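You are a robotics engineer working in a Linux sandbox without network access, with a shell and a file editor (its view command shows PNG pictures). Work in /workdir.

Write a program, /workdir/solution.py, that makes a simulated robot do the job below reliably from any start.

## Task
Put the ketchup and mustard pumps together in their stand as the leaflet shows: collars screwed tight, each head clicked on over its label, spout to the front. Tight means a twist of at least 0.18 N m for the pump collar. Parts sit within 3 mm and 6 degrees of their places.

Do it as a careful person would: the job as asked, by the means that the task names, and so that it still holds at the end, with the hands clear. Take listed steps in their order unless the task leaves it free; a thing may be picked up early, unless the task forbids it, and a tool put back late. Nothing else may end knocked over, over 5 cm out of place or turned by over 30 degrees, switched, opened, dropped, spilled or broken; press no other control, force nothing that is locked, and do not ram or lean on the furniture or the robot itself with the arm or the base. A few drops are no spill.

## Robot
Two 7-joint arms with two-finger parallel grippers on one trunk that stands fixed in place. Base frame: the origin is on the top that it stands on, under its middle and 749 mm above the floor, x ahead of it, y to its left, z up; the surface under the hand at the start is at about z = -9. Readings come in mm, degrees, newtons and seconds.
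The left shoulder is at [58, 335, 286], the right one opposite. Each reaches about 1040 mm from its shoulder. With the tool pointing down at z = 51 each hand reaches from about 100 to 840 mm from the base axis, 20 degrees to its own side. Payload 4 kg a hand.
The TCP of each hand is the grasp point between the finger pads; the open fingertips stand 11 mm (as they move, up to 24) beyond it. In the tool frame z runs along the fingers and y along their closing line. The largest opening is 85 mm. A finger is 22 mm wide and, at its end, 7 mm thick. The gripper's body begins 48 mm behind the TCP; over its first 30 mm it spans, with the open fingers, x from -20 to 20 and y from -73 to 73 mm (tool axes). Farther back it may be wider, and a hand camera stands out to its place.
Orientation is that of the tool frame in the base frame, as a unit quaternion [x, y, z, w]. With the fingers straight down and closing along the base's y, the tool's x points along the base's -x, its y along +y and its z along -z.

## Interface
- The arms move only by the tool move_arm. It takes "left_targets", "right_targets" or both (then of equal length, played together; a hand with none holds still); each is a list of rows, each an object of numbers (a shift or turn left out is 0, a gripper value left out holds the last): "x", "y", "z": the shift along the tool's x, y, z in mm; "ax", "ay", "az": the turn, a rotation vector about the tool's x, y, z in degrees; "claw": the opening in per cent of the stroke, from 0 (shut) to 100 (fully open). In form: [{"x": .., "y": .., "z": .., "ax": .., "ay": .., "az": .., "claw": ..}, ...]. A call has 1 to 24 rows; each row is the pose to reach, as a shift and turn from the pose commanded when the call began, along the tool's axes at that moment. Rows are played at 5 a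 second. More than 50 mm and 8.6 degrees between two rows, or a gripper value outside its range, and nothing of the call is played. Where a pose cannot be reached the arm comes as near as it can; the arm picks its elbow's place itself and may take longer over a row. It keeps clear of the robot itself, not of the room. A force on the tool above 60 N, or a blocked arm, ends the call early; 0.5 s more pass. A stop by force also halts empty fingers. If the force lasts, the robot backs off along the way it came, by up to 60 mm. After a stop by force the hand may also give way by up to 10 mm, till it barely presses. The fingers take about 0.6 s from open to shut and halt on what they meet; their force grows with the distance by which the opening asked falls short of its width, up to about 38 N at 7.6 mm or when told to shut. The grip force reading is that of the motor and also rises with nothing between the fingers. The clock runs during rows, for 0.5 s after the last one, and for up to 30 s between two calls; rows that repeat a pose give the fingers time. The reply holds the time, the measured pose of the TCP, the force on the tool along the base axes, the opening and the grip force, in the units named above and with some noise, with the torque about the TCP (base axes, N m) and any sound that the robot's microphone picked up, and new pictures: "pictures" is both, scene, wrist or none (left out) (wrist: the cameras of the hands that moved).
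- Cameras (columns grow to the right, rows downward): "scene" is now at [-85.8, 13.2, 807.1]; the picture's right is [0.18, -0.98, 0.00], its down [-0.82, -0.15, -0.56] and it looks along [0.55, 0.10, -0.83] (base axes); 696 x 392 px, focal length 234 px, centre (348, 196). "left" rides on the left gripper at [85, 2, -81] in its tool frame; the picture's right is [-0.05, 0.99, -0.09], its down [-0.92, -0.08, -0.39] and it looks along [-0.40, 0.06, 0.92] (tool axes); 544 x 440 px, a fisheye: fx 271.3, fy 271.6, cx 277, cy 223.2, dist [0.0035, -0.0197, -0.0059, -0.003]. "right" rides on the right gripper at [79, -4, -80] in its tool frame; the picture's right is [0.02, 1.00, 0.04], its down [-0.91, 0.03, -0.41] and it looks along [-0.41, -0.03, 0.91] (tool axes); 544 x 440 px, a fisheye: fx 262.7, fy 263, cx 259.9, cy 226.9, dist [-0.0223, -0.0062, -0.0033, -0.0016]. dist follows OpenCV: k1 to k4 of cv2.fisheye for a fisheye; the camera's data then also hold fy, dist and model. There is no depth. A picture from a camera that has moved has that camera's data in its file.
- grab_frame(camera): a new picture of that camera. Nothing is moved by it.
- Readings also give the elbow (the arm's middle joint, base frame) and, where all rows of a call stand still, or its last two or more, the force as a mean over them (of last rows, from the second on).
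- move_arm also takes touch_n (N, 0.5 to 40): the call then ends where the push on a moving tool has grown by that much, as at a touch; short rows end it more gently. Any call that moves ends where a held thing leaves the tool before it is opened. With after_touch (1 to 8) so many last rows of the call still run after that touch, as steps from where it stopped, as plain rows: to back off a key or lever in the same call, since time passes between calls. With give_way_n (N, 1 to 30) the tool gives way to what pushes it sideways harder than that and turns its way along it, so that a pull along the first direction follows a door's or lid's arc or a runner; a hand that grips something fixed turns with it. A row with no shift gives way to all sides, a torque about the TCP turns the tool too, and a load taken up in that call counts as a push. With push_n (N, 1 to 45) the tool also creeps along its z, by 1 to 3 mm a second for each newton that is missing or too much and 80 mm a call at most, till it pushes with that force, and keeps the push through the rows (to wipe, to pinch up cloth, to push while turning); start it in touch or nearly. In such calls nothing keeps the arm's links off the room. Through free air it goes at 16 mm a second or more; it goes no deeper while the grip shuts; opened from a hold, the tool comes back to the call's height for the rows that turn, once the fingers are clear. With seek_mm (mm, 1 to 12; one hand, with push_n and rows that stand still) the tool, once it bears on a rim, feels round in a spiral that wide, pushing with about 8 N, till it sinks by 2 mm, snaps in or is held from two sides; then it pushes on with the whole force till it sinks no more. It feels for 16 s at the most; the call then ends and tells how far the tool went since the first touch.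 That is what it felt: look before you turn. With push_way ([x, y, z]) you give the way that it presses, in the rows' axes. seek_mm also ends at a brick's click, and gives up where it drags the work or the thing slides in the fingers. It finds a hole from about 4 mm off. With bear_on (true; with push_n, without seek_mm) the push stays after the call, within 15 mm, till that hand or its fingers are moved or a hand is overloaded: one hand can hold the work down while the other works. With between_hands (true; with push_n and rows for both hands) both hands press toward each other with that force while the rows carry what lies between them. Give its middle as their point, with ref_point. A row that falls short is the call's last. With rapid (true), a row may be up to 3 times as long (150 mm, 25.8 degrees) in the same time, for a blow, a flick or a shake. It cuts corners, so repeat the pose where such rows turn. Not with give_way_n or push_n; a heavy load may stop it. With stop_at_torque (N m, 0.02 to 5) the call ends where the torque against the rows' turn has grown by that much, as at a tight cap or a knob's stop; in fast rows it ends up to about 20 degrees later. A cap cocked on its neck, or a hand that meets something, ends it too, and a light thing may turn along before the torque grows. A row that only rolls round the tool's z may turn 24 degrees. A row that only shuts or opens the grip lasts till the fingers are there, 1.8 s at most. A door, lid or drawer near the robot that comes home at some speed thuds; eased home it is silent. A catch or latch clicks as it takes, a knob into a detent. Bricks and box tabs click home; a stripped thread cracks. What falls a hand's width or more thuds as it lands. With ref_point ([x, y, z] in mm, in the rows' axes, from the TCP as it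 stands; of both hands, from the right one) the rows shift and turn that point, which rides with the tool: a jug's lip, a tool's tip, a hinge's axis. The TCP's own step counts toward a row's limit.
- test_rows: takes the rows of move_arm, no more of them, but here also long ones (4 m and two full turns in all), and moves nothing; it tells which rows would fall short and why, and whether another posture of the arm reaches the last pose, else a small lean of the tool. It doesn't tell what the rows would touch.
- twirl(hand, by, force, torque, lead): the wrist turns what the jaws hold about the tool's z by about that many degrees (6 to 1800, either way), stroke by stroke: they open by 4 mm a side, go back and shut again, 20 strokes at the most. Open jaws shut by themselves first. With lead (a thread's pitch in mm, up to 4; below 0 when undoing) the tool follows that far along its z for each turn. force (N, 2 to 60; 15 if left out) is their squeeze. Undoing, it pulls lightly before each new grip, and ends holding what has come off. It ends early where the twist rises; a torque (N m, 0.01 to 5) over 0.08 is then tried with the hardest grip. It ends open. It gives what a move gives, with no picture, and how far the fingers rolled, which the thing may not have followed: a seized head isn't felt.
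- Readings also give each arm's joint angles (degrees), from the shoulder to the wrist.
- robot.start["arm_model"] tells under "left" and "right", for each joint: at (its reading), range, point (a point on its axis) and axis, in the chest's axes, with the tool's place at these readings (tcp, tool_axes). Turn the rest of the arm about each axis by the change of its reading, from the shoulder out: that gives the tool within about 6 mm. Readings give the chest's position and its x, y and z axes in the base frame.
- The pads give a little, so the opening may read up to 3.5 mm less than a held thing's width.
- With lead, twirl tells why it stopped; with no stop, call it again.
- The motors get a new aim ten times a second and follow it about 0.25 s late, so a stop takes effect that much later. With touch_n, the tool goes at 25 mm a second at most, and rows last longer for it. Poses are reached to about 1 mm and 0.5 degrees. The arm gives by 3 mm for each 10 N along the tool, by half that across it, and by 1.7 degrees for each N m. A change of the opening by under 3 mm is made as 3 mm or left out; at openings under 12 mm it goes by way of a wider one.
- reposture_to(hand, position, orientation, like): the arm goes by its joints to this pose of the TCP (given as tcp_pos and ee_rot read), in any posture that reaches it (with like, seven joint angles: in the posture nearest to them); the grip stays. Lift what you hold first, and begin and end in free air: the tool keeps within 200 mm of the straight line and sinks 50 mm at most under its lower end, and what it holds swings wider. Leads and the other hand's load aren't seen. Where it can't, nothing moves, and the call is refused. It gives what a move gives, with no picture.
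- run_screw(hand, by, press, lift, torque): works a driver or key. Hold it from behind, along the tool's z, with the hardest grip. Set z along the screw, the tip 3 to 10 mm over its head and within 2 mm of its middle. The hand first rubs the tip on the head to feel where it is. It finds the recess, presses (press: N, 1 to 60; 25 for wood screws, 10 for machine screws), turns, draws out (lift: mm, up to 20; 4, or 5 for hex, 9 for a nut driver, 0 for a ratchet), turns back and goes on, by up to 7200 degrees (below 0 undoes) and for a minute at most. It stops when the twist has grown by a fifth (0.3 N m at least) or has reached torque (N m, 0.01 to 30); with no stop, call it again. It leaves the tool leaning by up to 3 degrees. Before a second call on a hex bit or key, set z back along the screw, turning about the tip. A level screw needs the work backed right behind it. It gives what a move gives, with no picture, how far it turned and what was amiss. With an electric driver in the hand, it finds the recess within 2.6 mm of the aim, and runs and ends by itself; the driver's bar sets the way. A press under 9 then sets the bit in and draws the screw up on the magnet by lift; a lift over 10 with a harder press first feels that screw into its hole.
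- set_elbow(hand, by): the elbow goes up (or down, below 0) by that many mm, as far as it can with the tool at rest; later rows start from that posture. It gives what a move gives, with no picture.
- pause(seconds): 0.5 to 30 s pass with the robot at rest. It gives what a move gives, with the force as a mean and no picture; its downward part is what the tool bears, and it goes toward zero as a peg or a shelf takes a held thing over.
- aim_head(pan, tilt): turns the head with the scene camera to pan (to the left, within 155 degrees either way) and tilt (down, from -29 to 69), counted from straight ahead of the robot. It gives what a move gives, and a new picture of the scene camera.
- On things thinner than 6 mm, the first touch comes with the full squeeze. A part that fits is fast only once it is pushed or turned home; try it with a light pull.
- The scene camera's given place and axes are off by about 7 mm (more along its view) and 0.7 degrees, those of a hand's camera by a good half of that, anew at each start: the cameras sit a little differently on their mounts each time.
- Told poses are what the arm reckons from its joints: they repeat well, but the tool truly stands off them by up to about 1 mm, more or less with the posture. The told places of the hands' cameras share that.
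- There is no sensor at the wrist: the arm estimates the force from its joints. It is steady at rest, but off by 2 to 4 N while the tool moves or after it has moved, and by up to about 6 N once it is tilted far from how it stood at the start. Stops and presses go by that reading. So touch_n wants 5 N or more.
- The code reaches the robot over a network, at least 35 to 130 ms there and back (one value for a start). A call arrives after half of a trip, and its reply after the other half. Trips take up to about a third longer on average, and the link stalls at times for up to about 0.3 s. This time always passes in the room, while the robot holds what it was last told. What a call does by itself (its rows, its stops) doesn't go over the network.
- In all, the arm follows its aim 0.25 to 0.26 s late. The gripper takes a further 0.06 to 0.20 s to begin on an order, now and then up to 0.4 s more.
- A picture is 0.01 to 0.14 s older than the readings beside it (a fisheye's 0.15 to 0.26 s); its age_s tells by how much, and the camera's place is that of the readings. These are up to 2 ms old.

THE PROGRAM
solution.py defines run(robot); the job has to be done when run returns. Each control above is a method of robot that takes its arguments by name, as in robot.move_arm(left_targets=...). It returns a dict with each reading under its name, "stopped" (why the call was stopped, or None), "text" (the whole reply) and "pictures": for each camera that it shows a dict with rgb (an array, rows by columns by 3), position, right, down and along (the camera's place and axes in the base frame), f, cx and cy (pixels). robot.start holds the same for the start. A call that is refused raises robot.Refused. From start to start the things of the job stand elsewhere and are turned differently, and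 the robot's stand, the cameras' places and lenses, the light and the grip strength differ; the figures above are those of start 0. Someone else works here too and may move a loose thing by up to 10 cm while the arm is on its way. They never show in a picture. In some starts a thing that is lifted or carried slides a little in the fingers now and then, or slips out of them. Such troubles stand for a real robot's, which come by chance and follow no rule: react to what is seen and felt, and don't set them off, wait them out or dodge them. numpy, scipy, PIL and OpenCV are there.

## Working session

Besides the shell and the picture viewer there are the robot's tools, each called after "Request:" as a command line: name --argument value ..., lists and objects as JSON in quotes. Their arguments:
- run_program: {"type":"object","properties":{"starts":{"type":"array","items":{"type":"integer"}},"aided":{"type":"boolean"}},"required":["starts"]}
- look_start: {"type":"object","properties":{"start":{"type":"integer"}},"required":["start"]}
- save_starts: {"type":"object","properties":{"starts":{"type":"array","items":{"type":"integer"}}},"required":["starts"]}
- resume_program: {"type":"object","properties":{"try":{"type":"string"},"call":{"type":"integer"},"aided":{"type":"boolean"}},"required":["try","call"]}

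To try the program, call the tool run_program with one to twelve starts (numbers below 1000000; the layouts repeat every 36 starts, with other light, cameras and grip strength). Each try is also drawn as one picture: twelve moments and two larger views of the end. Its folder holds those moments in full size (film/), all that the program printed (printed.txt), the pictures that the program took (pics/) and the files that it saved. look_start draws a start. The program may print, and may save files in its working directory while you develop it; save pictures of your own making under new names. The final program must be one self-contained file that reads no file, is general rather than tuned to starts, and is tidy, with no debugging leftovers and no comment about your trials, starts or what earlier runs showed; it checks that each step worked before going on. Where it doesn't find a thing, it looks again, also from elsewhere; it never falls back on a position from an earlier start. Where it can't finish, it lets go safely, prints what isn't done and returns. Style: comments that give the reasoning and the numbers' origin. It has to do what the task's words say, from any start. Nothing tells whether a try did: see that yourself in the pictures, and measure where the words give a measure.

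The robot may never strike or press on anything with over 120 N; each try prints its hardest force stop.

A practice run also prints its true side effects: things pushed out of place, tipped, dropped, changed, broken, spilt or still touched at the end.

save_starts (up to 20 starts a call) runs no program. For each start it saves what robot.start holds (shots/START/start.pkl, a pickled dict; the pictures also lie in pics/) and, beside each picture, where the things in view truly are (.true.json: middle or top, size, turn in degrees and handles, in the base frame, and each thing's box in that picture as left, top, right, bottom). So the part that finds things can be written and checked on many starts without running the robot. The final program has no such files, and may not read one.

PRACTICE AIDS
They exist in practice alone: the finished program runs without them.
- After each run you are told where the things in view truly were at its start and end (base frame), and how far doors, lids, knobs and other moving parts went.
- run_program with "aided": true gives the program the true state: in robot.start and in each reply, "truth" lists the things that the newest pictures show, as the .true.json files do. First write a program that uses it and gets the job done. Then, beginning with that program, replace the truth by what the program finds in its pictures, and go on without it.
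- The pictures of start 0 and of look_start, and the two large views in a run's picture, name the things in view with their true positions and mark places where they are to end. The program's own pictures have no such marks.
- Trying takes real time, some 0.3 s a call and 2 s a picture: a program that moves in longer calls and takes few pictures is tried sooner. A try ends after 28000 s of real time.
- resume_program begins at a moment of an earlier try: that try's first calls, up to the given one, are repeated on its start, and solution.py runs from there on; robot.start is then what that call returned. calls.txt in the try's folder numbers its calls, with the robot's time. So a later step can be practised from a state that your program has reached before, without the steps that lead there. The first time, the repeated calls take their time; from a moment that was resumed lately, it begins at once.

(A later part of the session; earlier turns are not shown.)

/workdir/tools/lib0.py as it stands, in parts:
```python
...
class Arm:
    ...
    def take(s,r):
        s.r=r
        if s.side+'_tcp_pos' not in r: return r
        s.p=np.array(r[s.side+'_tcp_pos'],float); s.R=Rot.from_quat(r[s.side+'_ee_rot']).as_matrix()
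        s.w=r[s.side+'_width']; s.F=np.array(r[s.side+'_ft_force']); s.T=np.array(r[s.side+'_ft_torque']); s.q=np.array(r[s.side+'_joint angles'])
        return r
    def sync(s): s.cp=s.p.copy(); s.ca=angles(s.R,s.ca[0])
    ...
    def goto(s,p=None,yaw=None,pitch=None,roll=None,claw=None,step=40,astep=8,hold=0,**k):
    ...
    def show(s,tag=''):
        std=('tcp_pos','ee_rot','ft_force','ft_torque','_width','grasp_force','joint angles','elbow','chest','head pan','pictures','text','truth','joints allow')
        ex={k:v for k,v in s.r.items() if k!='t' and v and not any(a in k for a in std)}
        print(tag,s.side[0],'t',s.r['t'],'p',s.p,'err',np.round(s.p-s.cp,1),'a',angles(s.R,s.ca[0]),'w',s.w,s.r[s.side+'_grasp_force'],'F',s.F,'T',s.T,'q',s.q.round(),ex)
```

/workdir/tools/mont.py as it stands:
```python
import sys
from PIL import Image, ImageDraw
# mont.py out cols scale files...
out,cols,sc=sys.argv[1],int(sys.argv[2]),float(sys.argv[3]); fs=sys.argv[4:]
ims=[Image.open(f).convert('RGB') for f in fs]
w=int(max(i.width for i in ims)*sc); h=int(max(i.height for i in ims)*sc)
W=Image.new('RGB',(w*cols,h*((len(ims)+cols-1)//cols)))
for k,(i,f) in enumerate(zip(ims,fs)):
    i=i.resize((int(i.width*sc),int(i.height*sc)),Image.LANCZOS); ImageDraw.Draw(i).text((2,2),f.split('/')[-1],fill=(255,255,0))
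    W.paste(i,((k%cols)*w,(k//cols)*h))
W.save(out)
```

Request:
run_program --starts '[13]' --aided true

```text
start 13: the program ran to its end; ended at 202 s after 70 calls; force stops 0; side effects: none; picture: runs/007_start13/film.png
truly, at the start (base frame, mm): sauce jar middle [477.0, -300.0, 45.0], turned 93.0 degrees; pump lid middle [486.0, -199.0, 9.0], turned 80.0 degrees; pump barrel middle [502.0, -406.0, 52.0], turned -178.0 degrees; pump spring middle [525.0, -103.0, 22.0], turned 56.0 degrees; pump plunger middle [587.0, -268.0, 45.0], turned 99.0 degrees; sauce jar middle [487.0, 365.0, 45.0], turned 80.0 degrees; pump lid middle [490.0, 268.0, 9.0], turned -102.0 degrees; pump barrel middle [658.0, 456.0, 52.0], turned 163.0 degrees; pump spring middle [521.0, 165.0, 22.0], turned -4.0 degrees; pump plunger middle [592.0, 314.0, 45.0], turned -128.0 degrees; pump collar middle [659.0, -113.0, 5.0], turned 128.0 degrees; ketchup pump head middle [605.0, -337.0, 14.0], turned 84.0 degrees; pump collar middle [648.0, 293.0, 9.0], turned -153.0 degrees; mustard pump head middle [623.0, 378.0, 14.0], turned 86.0 degrees; sauce pump stand middle [497.0, 28.0, 22.0], turned 91.0 degrees; sauce pump leaflet middle [266.0, -316.0, 122.0], turned 86.0 degrees
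truly, at the end (base frame, mm): sauce jar middle [477.0, -300.0, 45.0], turned 93.0 degrees; pump lid middle [486.0, -199.0, 9.0], turned 80.0 degrees; pump barrel middle [502.0, -406.0, 52.0], turned -178.0 degrees; pump spring middle [525.0, -103.0, 22.0], turned 56.0 degrees; pump plunger middle [587.0, -268.0, 45.0], turned 99.0 degrees; sauce jar middle [496.0, 77.0, 48.0], turned 90.0 degrees; pump lid middle [496.0, 77.0, 103.0], turned -91.0 degrees; pump plunger middle [495.0, 77.0, 120.0], turned -131.0 degrees; pump collar middle [659.0, -113.0, 5.0], turned 128.0 degrees; ketchup pump head middle [605.0, -337.0, 14.0], turned 84.0 degrees; pump collar middle [496.0, 77.0, 120.0], turned -24.0 degrees; mustard pump head middle [623.0, 383.0, 14.0], turned 87.0 degrees; sauce pump stand middle [497.0, 28.0, 22.0], turned 91.0 degrees; sauce pump leaflet middle [266.0, -316.0, 122.0], turned 86.0 degrees; mustard pump tray middle [553.0, 321.0, 7.0], turned 86.0 degrees; ketchup pump tray middle [548.0, -264.0, 7.0], turned 84.0 degrees
.1] T [ 0.16 -0.06  0.02] q [ 20.  36. -16.  88.  11.  57. -40.] {'left_mean force': [0.2, -0.53, 0.22], 'right_mean force': [-0.24, -1.31, -0.87]}
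open l t 135.0 p [495.6  77.8 147.6] err [ 0.   0.  -0.1] a [181.03   0.     0.11] w 56.8 0.0 F [ 0.1 -0.6 -0.2] T [ 0.14 -0.03  0.03] q [ 20.  36. -16.  88.  11.  57. -40.] {'left_mean force': [0.11, -0.6, -0.12], 'right_mean force': [-0.24, -1.29, -0.88]}
   TRUE ['sauce jar', [497.0, 77.0, 48.0], [57.0, 117.0, 98.0], 91.0, 0, [-1.0, 97.0]]
   TRUE ['pump lid', [497.0, 78.0, 103.0], [59.0, 119.0, 25.0], -89.0, 0, [91.0, 116.0]]
   TRUE ['pump barrel', [496.0, 78.0, 68.0], [33.0, 33.0, 119.0], 164.0, 0, [8.0, 128.0]]
   TRUE ['pump spring', [496.0, 79.0, 43.0], [18.0, 18.0, 59.0], -11.0, 0, [13.0, 72.0]]
   TRUE ['pump plunger', [496.0, 78.0, 120.0], [20.0, 20.0, 96.0], -129.0, 0, [72.0, 168.0]]
   TRUE ['pump collar', [497.0, 78.0, 125.0], [45.0, 45.0, 25.0], -154.0, 0, [112.0, 138.0]]
   TRUE ['sauce pump stand', [497.0, 28.0, 22.0], [196.0, 143.0, 59.0], 91.0, 0, [-7.0, 51.0]]
t: 200.4
left_tcp_pos: [495.7, 76.6, 143.0]
left_ee_rot: [0.418, 0.909, -0.002, 0.005]
left_ft_force: [0.0, -1.6, -2.9]
left_mean force: [-0.08, -1.67, -2.75]
left_ft_torque: [0.23, 0.07, 0.01]
left_width: 66.8
left_grasp_force: 0.1
left_joint angles: [-1.4, 48.8, -58.0, 88.1, 43.9, 67.3, 164.4]
left_elbow: [373.0, 345.9, 567.1]
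right_tcp_pos: [400.9, -399.1, 339.8]
right_ee_rot: [0.705, 0.709, 0.002, 0.002]
right_ft_force: [-0.3, -1.2, -0.8]
right_mean force: [-0.32, -1.27, -0.87]
right_ft_torque: [0.17, 0.0, -0.16]
right_width: 85.2
right_grasp_force: 0.0
right_joint angles: [-25.4, 5.6, -15.2, 94.8, 1.4, 79.5, 100.3]
right_elbow: [92.9, -351.9, 705.0]
chest position: [0.1, 0.1, 285.9]
chest axes: [[1.0, 0.0, 0.0], [0.0, 1.0, 0.0], [0.0, 0.0, 1.0]]
head pan, tilt: [-2.2, 52.3]
fingers rolled: 950.0
strokes: 6
   TRUE ['sauce jar', [496.0, 77.0, 48.0], [57.0, 117.0, 98.0], 90.0, 0, [-1.0, 97.0]]
   TRUE ['pump lid', [496.0, 77.0, 103.0], [59.0, 119.0, 25.0], -91.0, 0, [91.0, 116.0]]
   TRUE ['pump barrel', [495.0, 77.0, 68.0], [33.0, 33.0, 119.0], 163.0, 0, [8.0, 128.0]]
   TRUE ['pump spring', [495.0, 78.0, 43.0], [18.0, 18.0, 59.0], -12.0, 0, [13.0, 72.0]]
   TRUE ['pump plunger', [495.0, 77.0, 120.0], [20.0, 20.0, 96.0], -131.0, 0, [72.0, 168.0]]
   TRUE ['pump collar', [496.0, 77.0, 120.0], [45.0, 45.0, 25.0], -24.0, 0, [107.0, 133.0]]
   TRUE ['sauce pump stand', [497.0, 28.0, 22.0], [196.0, 143.0, 59.0], 91.0, 0, [-7.0, 51.0]]
```

```bash
cd /workdir; D=$(ls -d runs/*|tail -1); sed -e "s/'left_mean force/'mF/" -e "s/, 'right_mean force[^]]*]//" -e 's/ q \[[^]]*\]//' -e 's/ a \[[^]]*\]//' $D/printed.txt | grep -vE "^(right_|chest|head pan|left_(elbow|joint|ee))" | tr -s ' ' | cut -c1-330
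```

```text
jar shut l t 13.2 p [486.3 365.8 84.2] err [-0.7 0.8 0.4] w 56.8 43.9 F [-0.4 -0.1 -1.4] T [ 0.08 -0.18 0.1 ] {'mF': [-0.09, -0.36, -1.28]}
above l t 20.3 p [496.3 77.6 146.2] err [ 0.2 -0.2 -0.6] w 56.8 43.5 F [ 0.3 -1.3 -3.2] T [0.25 0.08 0.04] {'mF': [-0.06, -1.11, -3.42]}
STOPPED stopped in row 16 (left hand): the force on the tool changed by as much as was asked; the commanded pose now lies on the row's line, as far along as the tool got []
touch l t 24.1 p [496.2 77.2 91.7] err [0. 0. 0.] w 56.8 43.9 F [-2.1 -2.8 -1. ] T [-0.02 -0.46 -0.2 ] {'stopped': "stopped in row 16 (left hand): the force on the tool changed by as much as was asked; the commanded pose now lies on the row's line, as far along as the tool got", 'stopped in row 16 (left hand)': "the force on the
 bottom at 4.938635426490279
rest l t 25.2 p [496.3 77.1 91.7] err [ 0.1 -0.1 0. ] w 56.8 43.2 F [-1.8 -2. -2. ] T [ 0. -0.41 -0.17] {'mF': [-1.8, -2.32, -1.72]}
open l t 26.9 p [496.6 77.9 91.9] err [0.4 0.7 0.2] w 68.9 0.0 F [-2. -0.2 -3.2] T [-0.09 -0.23 -0.02] {'mF': [-1.96, -0.61, -2.85]}
 TRUE ['sauce jar', [497.0, 77.0, 48.0], [57.0, 117.0, 98.0], 91.0, 0, [-1.0, 97.0]]
 TRUE ['sauce pump stand', [497.0, 28.0, 22.0], [196.0, 143.0, 59.0], 91.0, 0, [-7.0, 51.0]]
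lid shut l t 35.0 p [487.5 268.9 33.1] err [-2.5 0.9 0.9] w 36.0 43.2 F [-0.2 -0.4 -1.9] T [ 0.04 -0.15 -0.02] {'mF': [-0.35, -0.7, -1.68]}
above l t 41.8 p [495.9 78.3 138.6] err [-0.2 0.5 0.4] w 36.0 43.7 F [ 0.4 -0.1 -1.3] T [ 0.01 -0.02 0.15] {'mF': [0.47, -0.52, -1.97]}
STOPPED stopped in row 3 (left hand): the force on the tool changed by as much as was asked; the commanded pose now lies on the row's line, as far along as the tool got []
touch l t 43.1 p [496.9 77.4 134.6] err [0. 0. 0.] w 36.0 44.1 F [-0.9 -2.8 0.2] T [ 0. -0.16 -0.04] {'stopped': "stopped in row 3 (left hand): the force on the tool changed by as much as was asked; the commanded pose now lies on the row's line, as far along as the tool got", 'stopped in row 3 (left hand)': "the force on the too
 bottom at 99.41144830702271
rest l t 44.1 p [496.3 77.8 134.8] err [-0.6 0.4 0.2] w 36.0 43.9 F [ 0.3 -3.1 -0.3] T [-0.09 -0.21 -0.04] {'mF': [-0.05, -3.07, -0.18]}
open l t 45.7 p [496.1 78.5 134.8] err [-0.8 1.1 0.2] w 47.9 0.1 F [-1.5 -1.2 -2.1] T [ 0.26 -0.32 -0.02] {'mF': [-1.11, -1.64, -1.72]}
 TRUE ['sauce jar', [497.0, 77.0, 48.0], [57.0, 117.0, 98.0], 91.0, 0, [-1.0, 97.0]]
 TRUE ['pump lid', [497.0, 77.0, 103.0], [59.0, 119.0, 25.0], -89.0, 0, [91.0, 116.0]]
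 TRUE ['sauce pump stand', [497.0, 28.0, 22.0], [196.0, 143.0, 59.0], 91.0, 0, [-7.0, 51.0]]
barrel shut l t 55.8 p [655.4 457.9 127.3] err [-2.6 1.9 0.8] w 32.5 44.0 F [ 0.4 -1. -1.4] T [ 0.1 0.12 -0.06] {'mF': [0.4, -1.07, -1.44]}
above l t 62.5 p [495.1 78.4 254.8] err [-1. 0.6 -0.7] w 32.5 43.6 F [-1. 0.2 -2.6] T [ 0.05 -0.14 0.07] {'mF': [-1.22, -0.38, -2.84]}
STOPPED stopped in row 8 (left hand): the force on the tool changed by as much as was asked; the commanded pose now lies on the row's line, as far along as the tool got []
touch l t 69.8 p [495.7 78.3 142.3] err [0. 0. 0.] w 32.0 44.1 F [-0.8 -1.1 -1.8] T [ 0.23 -0.14 0.1 ] {'stopped': "stopped in row 8 (left hand): the force on the tool changed by as much as was asked; the commanded pose now lies on the row's line, as far along as the tool got", 'stopped in row 8 (left hand)': "the force on the t
 bottom at 8.799086460201039
rest l t 70.9 p [495.7 78.2 142.3] err [ 0. -0.1 0. ] w 32.0 43.9 F [-0.6 -1. -2.1] T [ 0.23 -0.15 0.09] {'mF': [-0.66, -1.0, -2.01]}
open l t 72.4 p [495.3 79.4 142.2] err [-0.4 1.1 -0.1] w 45.2 0.1 F [-0.6 -0.9 -2.1] T [ 0.26 -0.13 0.12] {'mF': [-0.57, -0.89, -2.09]}
 TRUE ['sauce jar', [497.0, 77.0, 48.0], [57.0, 117.0, 98.0], 91.0, 0, [-1.0, 97.0]]
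 TRUE ['pump lid', [498.0, 78.0, 103.0], [59.0, 119.0, 25.0], -89.0, 0, [91.0, 116.0]]
 TRUE ['pump barrel', [498.0, 78.0, 68.0], [33.0, 33.0, 119.0], 164.0, 0, [8.0, 128.0]]
 TRUE ['sauce pump stand', [497.0, 28.0, 22.0], [196.0, 143.0, 59.0], 91.0, 0, [-7.0, 51.0]]
spring shut l t 79.8 p [520.7 165.5 65.8] err [-0.3 0.5 0.4] w 18.0 43.8 F [ 0.8 -0.6 -0.7] T [ 0.15 -0.13 0.08] {'mF': [0.71, -0.7, -0.81]}
above l t 85.7 p [495.7 78.8 204.7] err [-0.4 1. 0.3] w 18.0 43.4 F [-1. -0.7 -1. ] T [ 0.2 -0.3 -0.1] {'mF': [-0.94, -0.42, -1.3]}
touch l t 89.1 p [495.7 78.4 151.9] err [-0.4 0.6 1.5] w 18.0 43.5 F [-1. -0.3 1.5] T [ 0.04 -0.09 0.05] {}
 bottom at 79.45122700706
rest l t 90.1 p [495.7 78.4 151.9] err [-0.4 0.6 1.5] w 18.0 44.2 F [-1.1 -0.3 1.4] T [ 0.04 -0.11 0.06] {'mF': [-1.02, -0.35, 1.42]}
open l t 91.7 p [495.8 78.5 151. ] err [-0.3 0.7 0.6] w 29.6 0.5 F [-0.9 -0.7 0.2] T [ 0.1 -0.03 0.01] {'mF': [-0.8, -0.58, 0.55]}
 TRUE ['sauce jar', [497.0, 77.0, 48.0], [57.0, 117.0, 98.0], 91.0, 0, [-1.0, 97.0]]
 TRUE ['pump lid', [497.0, 78.0, 103.0], [59.0, 119.0, 25.0], -89.0, 0, [91.0, 116.0]]
 TRUE ['pump barrel', [497.0, 78.0, 68.0], [33.0, 33.0, 119.0], 164.0, 0, [8.0, 128.0]]
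 TRUE ['pump spring', [496.0, 79.0, 43.0], [18.0, 18.0, 59.0], -11.0, 0, [13.0, 72.0]]
 TRUE ['sauce pump stand', [497.0, 28.0, 22.0], [196.0, 143.0, 59.0], 91.0, 0, [-7.0, 51.0]]
plunger shut l t 99.8 p [591.9 315. 91.8] err [-0.1 1. 0.3] w 11.6 44.2 F [ 0.3 -1.9 -0.6] T [ 0.32 0. -0.02] {'mF': [0.29, -1.85, -0.68]}
above l t 106.2 p [495.7 79.5 226.7] err [-0.4 1.7 0.2] w 11.6 43.9 F [ 0.5 0.4 -1.8] T [-0.03 -0.02 0.16] {'mF': [0.4, 0.1, -2.35]}
STOPPED stopped in row 18 (left hand): the force on the tool changed by as much as was asked; the commanded pose now lies on the row's line, as far along as the tool got []
touch l t 110.3 p [496.5 78.8 167. ] err [0. 0. 0.] w 11.6 43.8 F [-1.6 -1.2 -2.4] T [ 0.19 -0.27 0.15] {'stopped': "stopped in row 18 (left hand): the force on the tool changed by as much as was asked; the commanded pose now lies on the row's line, as far along as the tool got", 'stopped in row 18 (left hand)': "the force on th
 bottom at 72.45139984216587
rest l t 111.3 p [496.5 78.7 167. ] err [ 0. -0.1 0. ] w 11.6 43.9 F [-1.7 -1.2 -2.3] T [ 0.2 -0.28 0.15] {'mF': [-1.65, -1.2, -2.37]}
open l t 113.1 p [495.6 79. 167. ] err [-0.9 0.2 0. ] w 24.0 0.0 F [-0.1 -1.5 -2.7] T [ 0.27 -0.12 0.18] {'mF': [-0.33, -1.41, -2.67]}
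 TRUE ['sauce jar', [497.0, 77.0, 48.0], [57.0, 117.0, 98.0], 91.0, 0, [-1.0, 97.0]]
 TRUE ['pump lid', [496.0, 78.0, 103.0], [59.0, 119.0, 25.0], -89.0, 0, [91.0, 116.0]]
 TRUE ['pump barrel', [496.0, 78.0, 68.0], [33.0, 33.0, 119.0], 164.0, 0, [8.0, 128.0]]
 TRUE ['pump spring', [496.0, 79.0, 43.0], [18.0, 18.0, 59.0], -11.0, 0, [13.0, 72.0]]
 TRUE ['pump plunger', [495.0, 79.0, 120.0], [20.0, 20.0, 96.0], -129.0, 0, [72.0, 168.0]]
 TRUE ['sauce pump stand', [497.0, 28.0, 22.0], [196.0, 143.0, 59.0], 91.0, 0, [-7.0, 51.0]]
collar shut l t 123.1 p [647.5 291.9 31.7] err [-0.5 -1.1 3.6] w 44.9 43.5 F [-1.9 -1.5 5.7] T [-0.04 -0.15 0.08] {'mF': [-1.65, -0.72, 4.83]}
above l t 128.4 p [495.3 77.8 204.4] err [-0.8 0. 0.3] w 44.9 43.3 F [-1.4 0.6 -1.5] T [-0.13 -0.18 0.02] {'mF': [-0.83, 0.41, -1.66]}
STOPPED stopped in row 16 (left hand): the force on the tool changed by as much as was asked; the commanded pose now lies on the row's line, as far along as the tool got []
touch l t 132.2 p [495.6 77.8 147.7] err [0. 0. 0.] w 44.9 44.1 F [ 0.2 -0.6 0.3] T [ 0.18 -0.05 0.01] {'stopped': "stopped in row 16 (left hand): the force on the tool changed by as much as was asked; the commanded pose now lies on the row's line, as far along as the tool got", 'stopped in row 16 (left hand)': "the force on the
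 bottom at 116.55365308990926
rest l t 133.3 p [495.6 77.8 147.7] err [0. 0. 0.] w 44.9 43.3 F [ 0.2 -0.5 0.1] T [ 0.16 -0.06 0.02] {'mF': [0.2, -0.53, 0.22]}
open l t 135.0 p [495.6 77.8 147.6] err [ 0. 0. -0.1] w 56.8 0.0 F [ 0.1 -0.6 -0.2] T [ 0.14 -0.03 0.03] {'mF': [0.11, -0.6, -0.12]}
 TRUE ['sauce jar', [497.0, 77.0, 48.0], [57.0, 117.0, 98.0], 91.0, 0, [-1.0, 97.0]]
 TRUE ['pump lid', [497.0, 78.0, 103.0], [59.0, 119.0, 25.0], -89.0, 0, [91.0, 116.0]]
 TRUE ['pump barrel', [496.0, 78.0, 68.0], [33.0, 33.0, 119.0], 164.0, 0, [8.0, 128.0]]
 TRUE ['pump spring', [496.0, 79.0, 43.0], [18.0, 18.0, 59.0], -11.0, 0, [13.0, 72.0]]
 TRUE ['pump plunger', [496.0, 78.0, 120.0], [20.0, 20.0, 96.0], -129.0, 0, [72.0, 168.0]]
 TRUE ['pump collar', [497.0, 78.0, 125.0], [45.0, 45.0, 25.0], -154.0, 0, [112.0, 138.0]]
 TRUE ['sauce pump stand', [497.0, 28.0, 22.0], [196.0, 143.0, 59.0], 91.0, 0, [-7.0, 51.0]]
t: 200.4
left_tcp_pos: [495.7, 76.6, 143.0]
left_ft_force: [0.0, -1.6, -2.9]
left_mean force: [-0.08, -1.67, -2.75]
left_ft_torque: [0.23, 0.07, 0.01]
left_width: 66.8
left_grasp_force: 0.1
fingers rolled: 950.0
strokes: 6
 TRUE ['sauce jar', [496.0, 77.0, 48.0], [57.0, 117.0, 98.0], 90.0, 0, [-1.0, 97.0]]
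 TRUE ['pump lid', [496.0, 77.0, 103.0], [59.0, 119.0, 25.0], -91.0, 0, [91.0, 116.0]]
 TRUE ['pump barrel', [495.0, 77.0, 68.0], [33.0, 33.0, 119.0], 163.0, 0, [8.0, 128.0]]
 TRUE ['pump spring', [495.0, 78.0, 43.0], [18.0, 18.0, 59.0], -12.0, 0, [13.0, 72.0]]
 TRUE ['pump plunger', [495.0, 77.0, 120.0], [20.0, 20.0, 96.0], -131.0, 0, [72.0, 168.0]]
 TRUE ['pump collar', [496.0, 77.0, 120.0], [45.0, 45.0, 25.0], -24.0, 0, [107.0, 133.0]]
 TRUE ['sauce pump stand', [497.0, 28.0, 22.0], [196.0, 143.0, 59.0], 91.0, 0, [-7.0, 51.0]]
```

```bash
cd /workdir
cat > tools/pr.sh <<'E'
#!/bin/bash
D=${1:-$(ls -d /workdir/runs/*|tail -1)}
sed -e "s/'left_mean force/'mF/" -e "s/, 'right_mean force[^]]*]//"  $D/printed.txt | grep -vE "^(right_|chest|head pan|left_(elbow|joint|ee|ft|mean|grasp|width|tcp))" | tr -s ' ' | cut -c1-${2:-300}
E
chmod +x tools/pr.sh; tail -5 runs/007_start13/calls.txt; cat tools/lib0.py > solution.py; cat >> solution.py <<'E'
def tip(w): return 11+np.sqrt(57.15**2-(w/2-5.6)**2)-43.6
def tr(r,c,names=('collar','head','plunger','lid','stand')):
    for t in r.get('truth',[]):
        if np.hypot(t['centre'][0]-c[0],t['centre'][1]-c[1])<60 and any(n in t['name'] for n in names): print('   TRUE',list(t.values()))
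def run(robot):
    L=Arm(robot,'left')
    B=(496.1,77.8)
    L.goto([*B,143],240)
    r=L.take(robot.twirl(hand='left',by=720,force=20,torque=0.3,lead=2)); print(r['text']); L.sync(); L.show()
    tr(robot.grab_frame(camera='left'),B)
    L.goto([*B,L.p[2]],181); L.goto(claw=0,hold=3); L.show('grip')
    for k in range(5):
        L.goto(yaw=L.ca[0]-2,hold=2); L.show('turn')
    L.goto(claw=70,hold=3);L.show()
    r=L.goto([*B,260],hold=2,pictures='wrist'); tr(r,B)
    a=np.radians(87-90); x,y=623-37.3*np.cos(a),383-37.3*np.sin(a)
    L.goto([x,y,260],177,claw=60); L.goto([x,y,80],hold=2,pictures='wrist'); L.goto([x,y,36],step=10,hold=2,pictures='wrist')
    L.goto(claw=0,hold=3); L.show('shut')
    r=L.goto([x,y,260],hold=2,pictures='wrist'); tr(r,(x,y))
    r=L.goto([*B,216],181,hold=2,pictures='both'); tr(r,B); L.show()
    r=L.goto([*B,190],step=3,touch_n=7,pictures='wrist'); tr(r,B); L.show()
    for f in (10,20,30,40):
        r=L.goto(hold=7,push_n=f,pictures='wrist'); tr(r,B,('head','plunger')); L.show(f); L.sync()
    L.goto(claw=60,hold=3); L.show()
    r=L.goto([*B,260],hold=2,pictures='both'); tr(r,B)
E
```

```text
66 133.3 s pause
67 135.0 s move_arm
68 135.1 s grab_frame
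69 200.4 s twirl
70 201.8 s move_arm
```

Request:
resume_program --try "runs/007_start13" --call 69 --aided true

```text
start 13: the program ran to its end; ended at 280 s after 26 calls; force stops 0; side effects: none; picture: runs/008_start13/film.png
truly, at the start (base frame, mm): sauce jar middle [477.0, -300.0, 45.0], turned 93.0 degrees; pump lid middle [486.0, -199.0, 9.0], turned 80.0 degrees; pump barrel middle [502.0, -406.0, 52.0], turned -178.0 degrees; pump spring middle [525.0, -103.0, 22.0], turned 56.0 degrees; pump plunger middle [587.0, -268.0, 45.0], turned 99.0 degrees; sauce jar middle [487.0, 365.0, 45.0], turned 80.0 degrees; pump lid middle [490.0, 268.0, 9.0], turned -102.0 degrees; pump barrel middle [658.0, 456.0, 52.0], turned 163.0 degrees; pump spring middle [521.0, 165.0, 22.0], turned -4.0 degrees; pump plunger middle [592.0, 314.0, 45.0], turned -128.0 degrees; pump collar middle [659.0, -113.0, 5.0], turned 128.0 degrees; ketchup pump head middle [605.0, -337.0, 14.0], turned 84.0 degrees; pump collar middle [648.0, 293.0, 9.0], turned -153.0 degrees; mustard pump head middle [623.0, 378.0, 14.0], turned 86.0 degrees; sauce pump stand middle [497.0, 28.0, 22.0], turned 91.0 degrees; sauce pump leaflet middle [266.0, -316.0, 122.0], turned 86.0 degrees
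truly, at the end (base frame, mm): sauce jar middle [477.0, -300.0, 45.0], turned 93.0 degrees; pump lid middle [486.0, -199.0, 9.0], turned 80.0 degrees; pump barrel middle [502.0, -406.0, 52.0], turned -178.0 degrees; pump spring middle [525.0, -103.0, 22.0], turned 56.0 degrees; pump plunger middle [587.0, -268.0, 45.0], turned 99.0 degrees; sauce jar middle [497.0, 76.0, 48.0], turned 90.0 degrees; pump lid middle [497.0, 76.0, 103.0], turned -89.0 degrees; pump collar middle [659.0, -113.0, 5.0], turned 128.0 degrees; ketchup pump head middle [605.0, -337.0, 14.0], turned 84.0 degrees; pump collar middle [497.0, 76.0, 118.0], turned 37.0 degrees; mustard pump head middle [537.0, 76.0, 170.0], turned 90.0 degrees; sauce pump stand middle [497.0, 28.0, 22.0], turned 91.0 degrees; sauce pump leaflet middle [266.0, -316.0, 122.0], turned 86.0 degrees; mustard pump tray middle [552.0, 320.0, 7.0], turned 86.0 degrees; ketchup pump tray middle [548.0, -264.0, 7.0], turned 84.0 degrees
7.0, 77.0, 120.0], [20.0, 20.0, 96.0], -131.0, 1, [72.0, 168.0]]
   TRUE ['mustard pump head', [535.0, 77.0, 174.0], [35.0, 109.0, 27.0], 90.0, 4, [157.0, 191.0]]
10 l t 269.7 p [497.3  76.8 196.2] err [ 1.  -0.6 -2.5] a [181.03   0.45  -0.69] w 35.2 43.2 F [-2.  -1.8  8.7] T [ 0.44 -0.2   0.09] q [ 29.  32.  -0.  85.  -0.  63. -31.] {'left_mean force': [-2.06, -2.0, 7.87], 'right_mean force': [-0.45, -1.36, -0.8]}
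   TRUE ['pump plunger', [497.0, 77.0, 120.0], [20.0, 20.0, 96.0], -131.0, 2, [71.0, 168.0]]
   TRUE ['mustard pump head', [536.0, 76.0, 169.0], [35.0, 109.0, 27.0], 90.0, 3, [152.0, 186.0]]
20 l t 271.8 p [497.7  76.5 191.4] err [ 0.4 -0.3 -4.8] a [181.04   0.68  -0.69] w 35.2 43.2 F [-4.6  0.6 19.9] T [ 0.24 -0.37  0.18] q [ 30.  32.  -0.  85.  -0.  62. -31.] {'left_mean force': [-4.2, 0.18, 17.19], 'right_mean force': [-0.48, -1.34, -0.8], 'heard': 'snap'}
   TRUE ['pump plunger', [497.0, 76.0, 119.0], [20.0, 20.0, 96.0], -131.0, 2, [71.0, 168.0]]
   TRUE ['mustard pump head', [537.0, 76.0, 169.0], [35.0, 109.0, 27.0], 90.0, 3, [152.0, 186.0]]
30 l t 274.0 p [499.   76.1 191.1] err [ 1.3 -0.4 -0.3] a [181.04   0.91  -0.7 ] w 35.2 43.5 F [-7.5  1.8 29.9] T [ 0.35 -0.4   0.16] q [ 30.  32.  -0.  85.   0.  62. -31.] {'left_mean force': [-7.33, 1.57, 28.59], 'right_mean force': [-0.45, -1.36, -0.77]}
   TRUE ['pump plunger', [498.0, 76.0, 119.0], [20.0, 20.0, 96.0], -132.0, 2, [71.0, 168.0]]
   TRUE ['mustard pump head', [537.0, 76.0, 169.0], [35.0, 109.0, 27.0], 90.0, 3, [152.0, 186.0]]
40 l t 276.1 p [500.   76.2 184.7] err [ 1.   0.1 -6.4] a [181.04   1.25  -0.93] w 35.2 42.8 F [-6.3  0.3 35.3] T [ 0.54 -0.36  0.2 ] q [ 30.  32.  -0.  86.   0.  60. -31.] {'left_mean force': [-6.93, 0.95, 35.56], 'right_mean force': [-0.45, -1.38, -0.81]}
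 l t 278.9 p [499.8  76.3 185.2] err [-0.2  0.1  0.5] a [181.04   1.37  -0.81] w 51.2 0.0 F [-0.8  0.   0.4] T [-0.03 -0.05  0.06] q [ 30.  32.  -0.  86.   0.  60. -31.] {'left_mean force': [-0.9, 0.08, 0.52], 'right_mean force': [-0.52, -1.41, -1.02]}
   TRUE ['pump lid', [497.0, 76.0, 103.0], [59.0, 119.0, 25.0], -89.0, 0, [91.0, 116.0]]
   TRUE ['pump plunger', [498.0, 76.0, 120.0], [20.0, 20.0, 96.0], -132.0, 2, [72.0, 168.0]]
   TRUE ['pump collar', [497.0, 76.0, 118.0], [45.0, 45.0, 25.0], 37.0, 0, [106.0, 131.0]]
   TRUE ['mustard pump head', [537.0, 76.0, 170.0], [35.0, 109.0, 27.0], 90.0, 3, [154.0, 186.0]]
   TRUE ['sauce pump stand', [497.0, 28.0, 22.0], [196.0, 143.0, 59.0], 91.0, 0, [-7.0, 51.0]]
```

```bash
cd /workdir; tools/pr.sh | head -44
```

```text
t: 237.9
fingers rolled: 297.0
strokes: 4
stopped: the twist at the wrist rose to the torque asked for
 l t 237.9 p [495.7 78.2 141.3] err [0. 0. 0.] a [115. 0.03 -0.25] w 65.6 0.0 F [-0.8 -0.2 -1.3] T [ 0.12 -0.08 -0.05] q [ 20. 37. -16. 88. 12. 56. 26.] {'stopped': 'the twist at the wrist rose to the torque asked for', 'mF': [-0.75, -0.19, -1.25], 'fingers rolled': 297.0, 'strokes': 4}
 TRUE ['pump lid', [496.0, 77.0, 103.0], [59.0, 119.0, 25.0], -88.0, 0, [91.0, 116.0]]
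 TRUE ['pump plunger', [496.0, 77.0, 120.0], [20.0, 20.0, 96.0], -128.0, 0, [72.0, 168.0]]
 TRUE ['pump collar', [496.0, 77.0, 118.0], [45.0, 45.0, 25.0], 38.0, 0, [106.0, 131.0]]
 TRUE ['sauce pump stand', [497.0, 28.0, 22.0], [196.0, 143.0, 59.0], 91.0, 0, [-7.0, 51.0]]
grip l t 242.1 p [495.7 77.8 141.7] err [-0.4 0. 0.4] a [181.03 -0. -0.34] w 44.9 44.0 F [-1.1 -1.9 -1.3] T [ 0.29 -0.08 0.06] q [ 30. 35. 1. 89. -1. 55. -30.] {'mF': [-1.18, -1.72, -1.39]}
turn l t 243.3 p [495.4 77.6 141.8] err [-0.7 -0.2 0.5] a [179.43 0. -0.46] w 44.9 43.4 F [-1.1 -4.1 0. ] T [ 0.3 -0.08 0.3 ] q [ 30. 35. 0. 89. -1. 55. -29.] {'mF': [-1.15, -3.79, 0.08]}
turn l t 244.4 p [495.8 77.3 141.8] err [-0.3 -0.5 0.5] a [178.05 0.01 -0.46] w 44.4 43.3 F [-0.8 -3.8 -1.1] T [ 0.19 -0.27 0.63] q [ 30. 35. -0. 89. -0. 55. -28.] {'mF': [-1.04, -3.76, -1.15]}
turn l t 245.6 p [495.5 77.5 141.9] err [-0.6 -0.3 0.6] a [175.87 0.02 -0.57] w 44.4 42.2 F [-1.5 -5.5 -2.3] T [ 0.36 -0.2 0.32] q [ 29. 35. -1. 89. -0. 55. -26.] {'mF': [-1.38, -5.43, -2.23]}
turn l t 246.7 p [495.7 77.7 141.8] err [-0.4 -0.1 0.5] a [173.35 0.03 -0.46] w 44.0 41.4 F [-1.1 -4.9 -0.7] T [ 0.48 -0.21 0.11] q [ 29. 35. -1. 89. 0. 55. -24.] {'mF': [-0.93, -5.02, -0.78]}
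turn l t 247.9 p [496.3 77.3 141.9] err [ 0.2 -0.5 0.6] a [171.74 0.02 -0.34] w 43.5 40.0 F [-1.3 -6.4 -0.6] T [ 0.48 -0.2 0.28] q [ 29. 36. -2. 89. 1. 56. -22.] {'mF': [-1.11, -6.1, -0.59]}
 l t 249.4 p [496.3 78.3 141.6] err [0.2 0.5 0.3] a [171.17 0.14 -0.33] w 59.7 0.0 F [-0.5 -3.9 -1.3] T [ 0.64 -0.16 -0.08] q [ 28. 36. -2. 89. 1. 55. -22.] {'mF': [-0.99, -4.02, -1.0]}
 TRUE ['pump lid', [496.0, 77.0, 103.0], [59.0, 119.0, 25.0], -90.0, 0, [91.0, 116.0]]
 TRUE ['pump plunger', [496.0, 77.0, 120.0], [20.0, 20.0, 96.0], -131.0, 0, [72.0, 168.0]]
 TRUE ['pump collar', [496.0, 77.0, 118.0], [45.0, 45.0, 25.0], 36.0, 0, [106.0, 131.0]]
 TRUE ['sauce pump stand', [497.0, 28.0, 22.0], [196.0, 143.0, 59.0], 91.0, 0, [-7.0, 51.0]]
shut l t 260.3 p [585.1 384.9 36.7] err [-0.7 -0.1 0.7] a [177.14 0.01 -0.46] w 35.2 43.7 F [-1.3 -1.1 -1.8] T [ 0.26 -0.12 0.18] q [-5. 47. 2. 88. -3. 44. 12.] {'mF': [-1.3, -1.08, -1.74]}
 TRUE ['mustard pump head', [622.0, 383.0, 238.0], [35.0, 109.0, 27.0], 86.0, 4, [220.0, 256.0]]
 TRUE ['pump lid', [496.0, 77.0, 103.0], [59.0, 119.0, 25.0], -90.0, 0, [91.0, 116.0]]
 TRUE ['pump plunger', [496.0, 77.0, 120.0], [20.0, 20.0, 96.0], -131.0, 0, [72.0, 168.0]]
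 TRUE ['pump collar', [496.0, 77.0, 118.0], [45.0, 45.0, 25.0], 36.0, 0, [106.0, 131.0]]
 TRUE ['mustard pump head', [533.0, 77.0, 194.0], [35.0, 109.0, 27.0], 90.0, 4, [176.0, 212.0]]
 TRUE ['sauce pump stand', [497.0, 28.0, 22.0], [196.0, 143.0, 59.0], 91.0, 0, [-7.0, 51.0]]
 l t 265.2 p [495.8 77.2 216.7] err [-0.3 -0.6 0.7] a [180.92 -0. -0.46] w 35.2 43.3 F [-0.7 -0.9 -3.4] T [ 0.2 -0.11 -0.04] q [ 30. 30. -0. 82. -0. 67. -31.] {'mF': [-1.15, -0.97, -3.25]}
STOPPED stopped in row 9 (left hand): the force on the tool changed by as much as was asked; the commanded pose now lies on the row's line, as far along as the tool got []
 TRUE ['pump lid', [496.0, 77.0, 103.0], [59.0, 119.0, 25.0], -90.0, 0, [91.0, 116.0]]
 TRUE ['pump plunger', [496.0, 77.0, 121.0], [20.0, 20.0, 96.0], -131.0, 0, [73.0, 169.0]]
 TRUE ['pump collar', [496.0, 77.0, 118.0], [45.0, 45.0, 25.0], 36.0, 0, [106.0, 131.0]]
 TRUE ['mustard pump head', [534.0, 77.0, 176.0], [35.0, 109.0, 27.0], 90.0, 4, [158.0, 194.0]]
 TRUE ['sauce pump stand', [497.0, 28.0, 22.0], [196.0, 143.0, 59.0], 91.0, 0, [-7.0, 51.0]]
 l t 267.5 p [496.3 77.4 198.7] err [0. 0. 0.] a [180.92 -0. -0.46] w 35.2 43.7 F [-0.5 -1.7 -2.2] T [ 0.21 -0.14 0.13] q [ 29. 32. -0. 84. -0. 64. -31.] {'stopped': "stopped in row 9 (left hand): the force on the tool changed by as much as was asked; the commanded pose now lies on the row's line, a
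 TRUE ['pump plunger', [497.0, 77.0, 120.0], [20.0, 20.0, 96.0], -131.0, 1, [72.0, 168.0]]
 TRUE ['mustard pump head', [535.0, 77.0, 174.0], [35.0, 109.0, 27.0], 90.0, 4, [157.0, 191.0]]
10 l t 269.7 p [497.3 76.8 196.2] err [ 1. -0.6 -2.5] a [181.03 0.45 -0.69] w 35.2 43.2 F [-2. -1.8 8.7] T [ 0.44 -0.2 0.09] q [ 29. 32. -0. 85. -0. 63. -31.] {'mF': [-2.06, -2.0, 7.87]}
 TRUE ['pump plunger', [497.0, 77.0, 120.0], [20.0, 20.0, 96.0], -131.0, 2, [71.0, 168.0]]
 TRUE ['mustard pump head', [536.0, 76.0, 169.0], [35.0, 109.0, 27.0], 90.0, 3, [152.0, 186.0]]
20 l t 271.8 p [497.7 76.5 191.4] err [ 0.4 -0.3 -4.8] a [181.04 0.68 -0.69] w 35.2 43.2 F [-4.6 0.6 19.9] T [ 0.24 -0.37 0.18] q [ 30. 32. -0. 85. -0. 62. -31.] {'mF': [-4.2, 0.18, 17.19], 'heard': 'snap'}
 TRUE ['pump plunger', [497.0, 76.0, 119.0], [20.0, 20.0, 96.0], -131.0, 2, [71.0, 168.0]]
 TRUE ['mustard pump head', [537.0, 76.0, 169.0], [35.0, 109.0, 27.0], 90.0, 3, [152.0, 186.0]]
30 l t 274.0 p [499. 76.1 191.1] err [ 1.3 -0.4 -0.3] a [181.04 0.91 -0.7 ] w 35.2 43.5 F [-7.5 1.8 29.9] T [ 0.35 -0.4 0.16] q [ 30. 32. -0. 85. 0. 62. -31.] {'mF': [-7.33, 1.57, 28.59]}
```

```bash
cd /workdir
cd runs/008_start13/pics; ls *left.png | tr '\n' ' '; python3 /workdir/tools/mont.py /workdir/m.png 3 1.2 $(ls *left.png | sed -n '3,7p;$p')
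```

```text
095_left.png 104_left.png 107_left.png 108_left.png 110_left.png 111_left.png 112_left.png 113_left.png 114_left.png 115_left.png 116_left.png 118_left.png 
```

View /workdir/m.png

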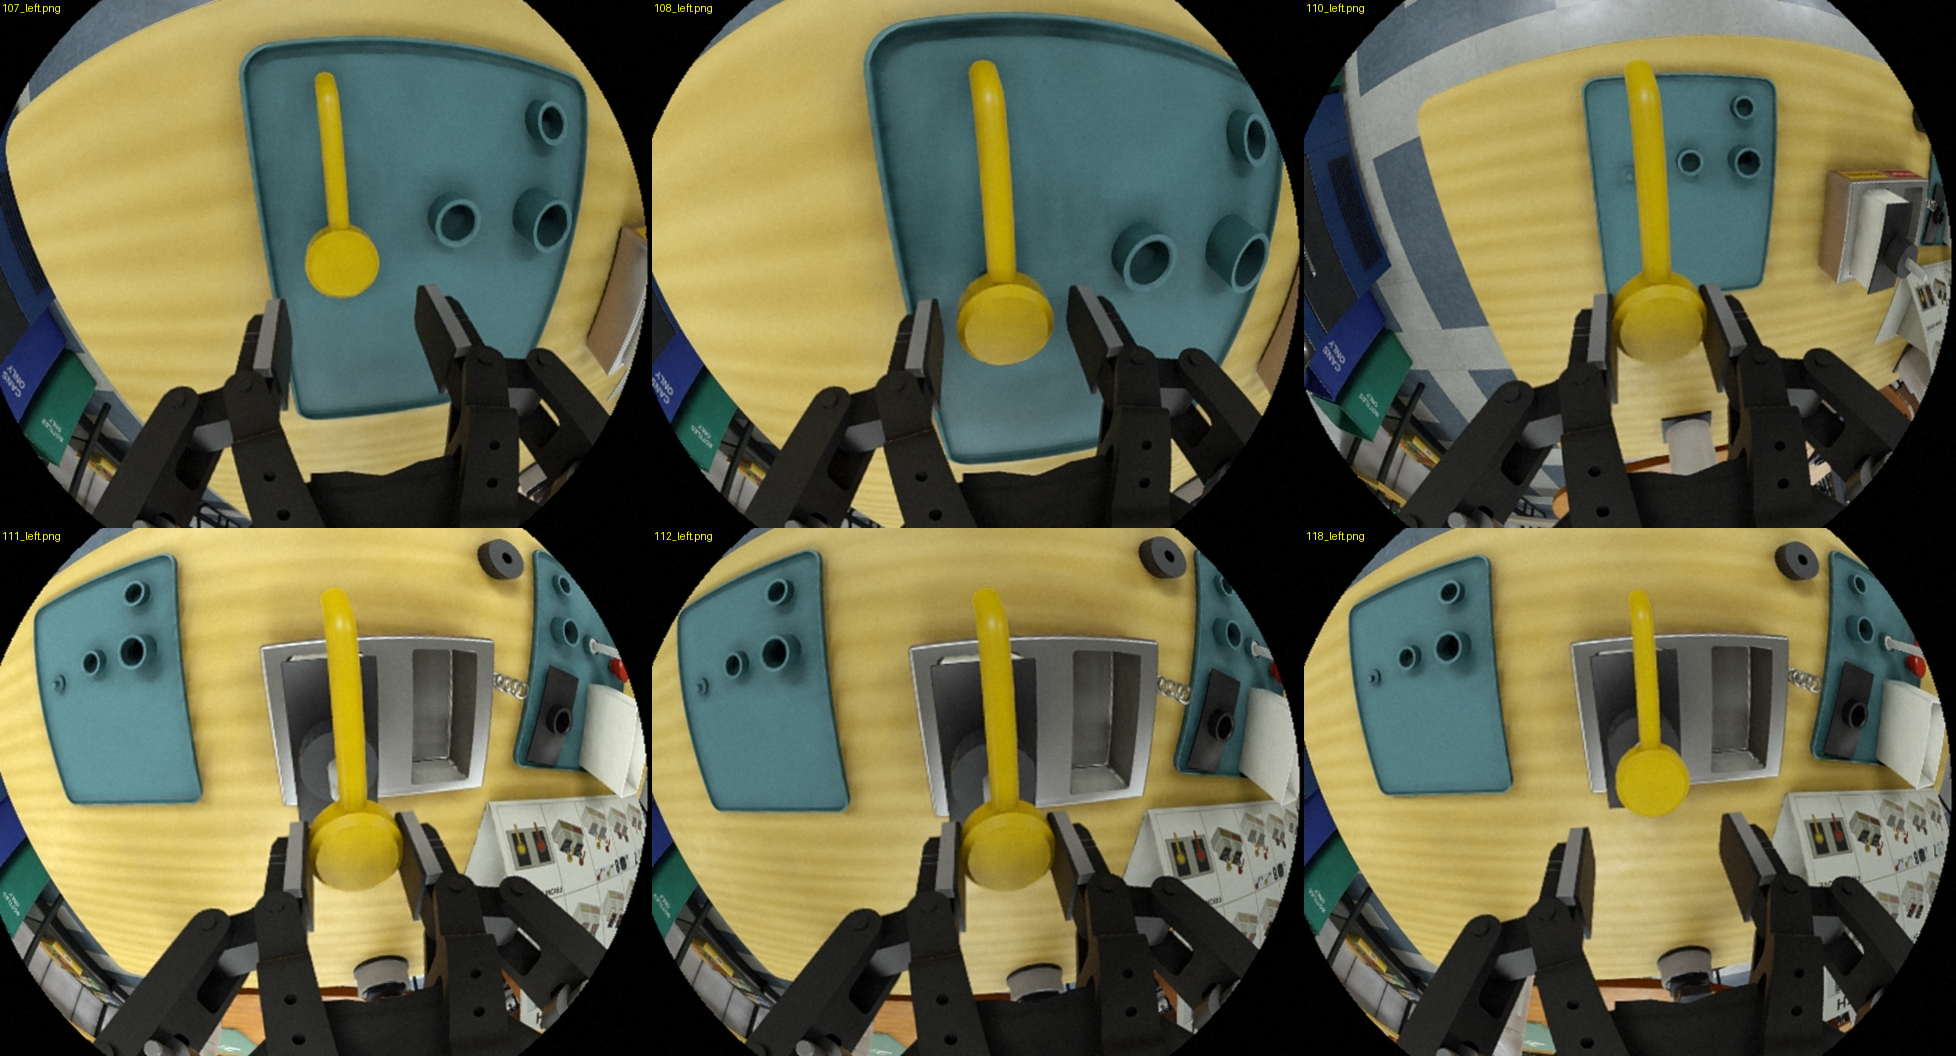

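```bash
cd /workdir
cd runs/007_start13/pics; ls *left.png | tr '\n' ' '; python3 /workdir/tools/mont.py /workdir/m.png 3 1.15 $(ls *left.png | sed -n '2p;4p;6p;8p;10p;12p')
```

```text
000_left.png 010_left.png 015_left.png 024_left.png 029_left.png 038_left.png 045_left.png 054_left.png 059_left.png 068_left.png 073_left.png 082_left.png 087_left.png 090_left.png 
```

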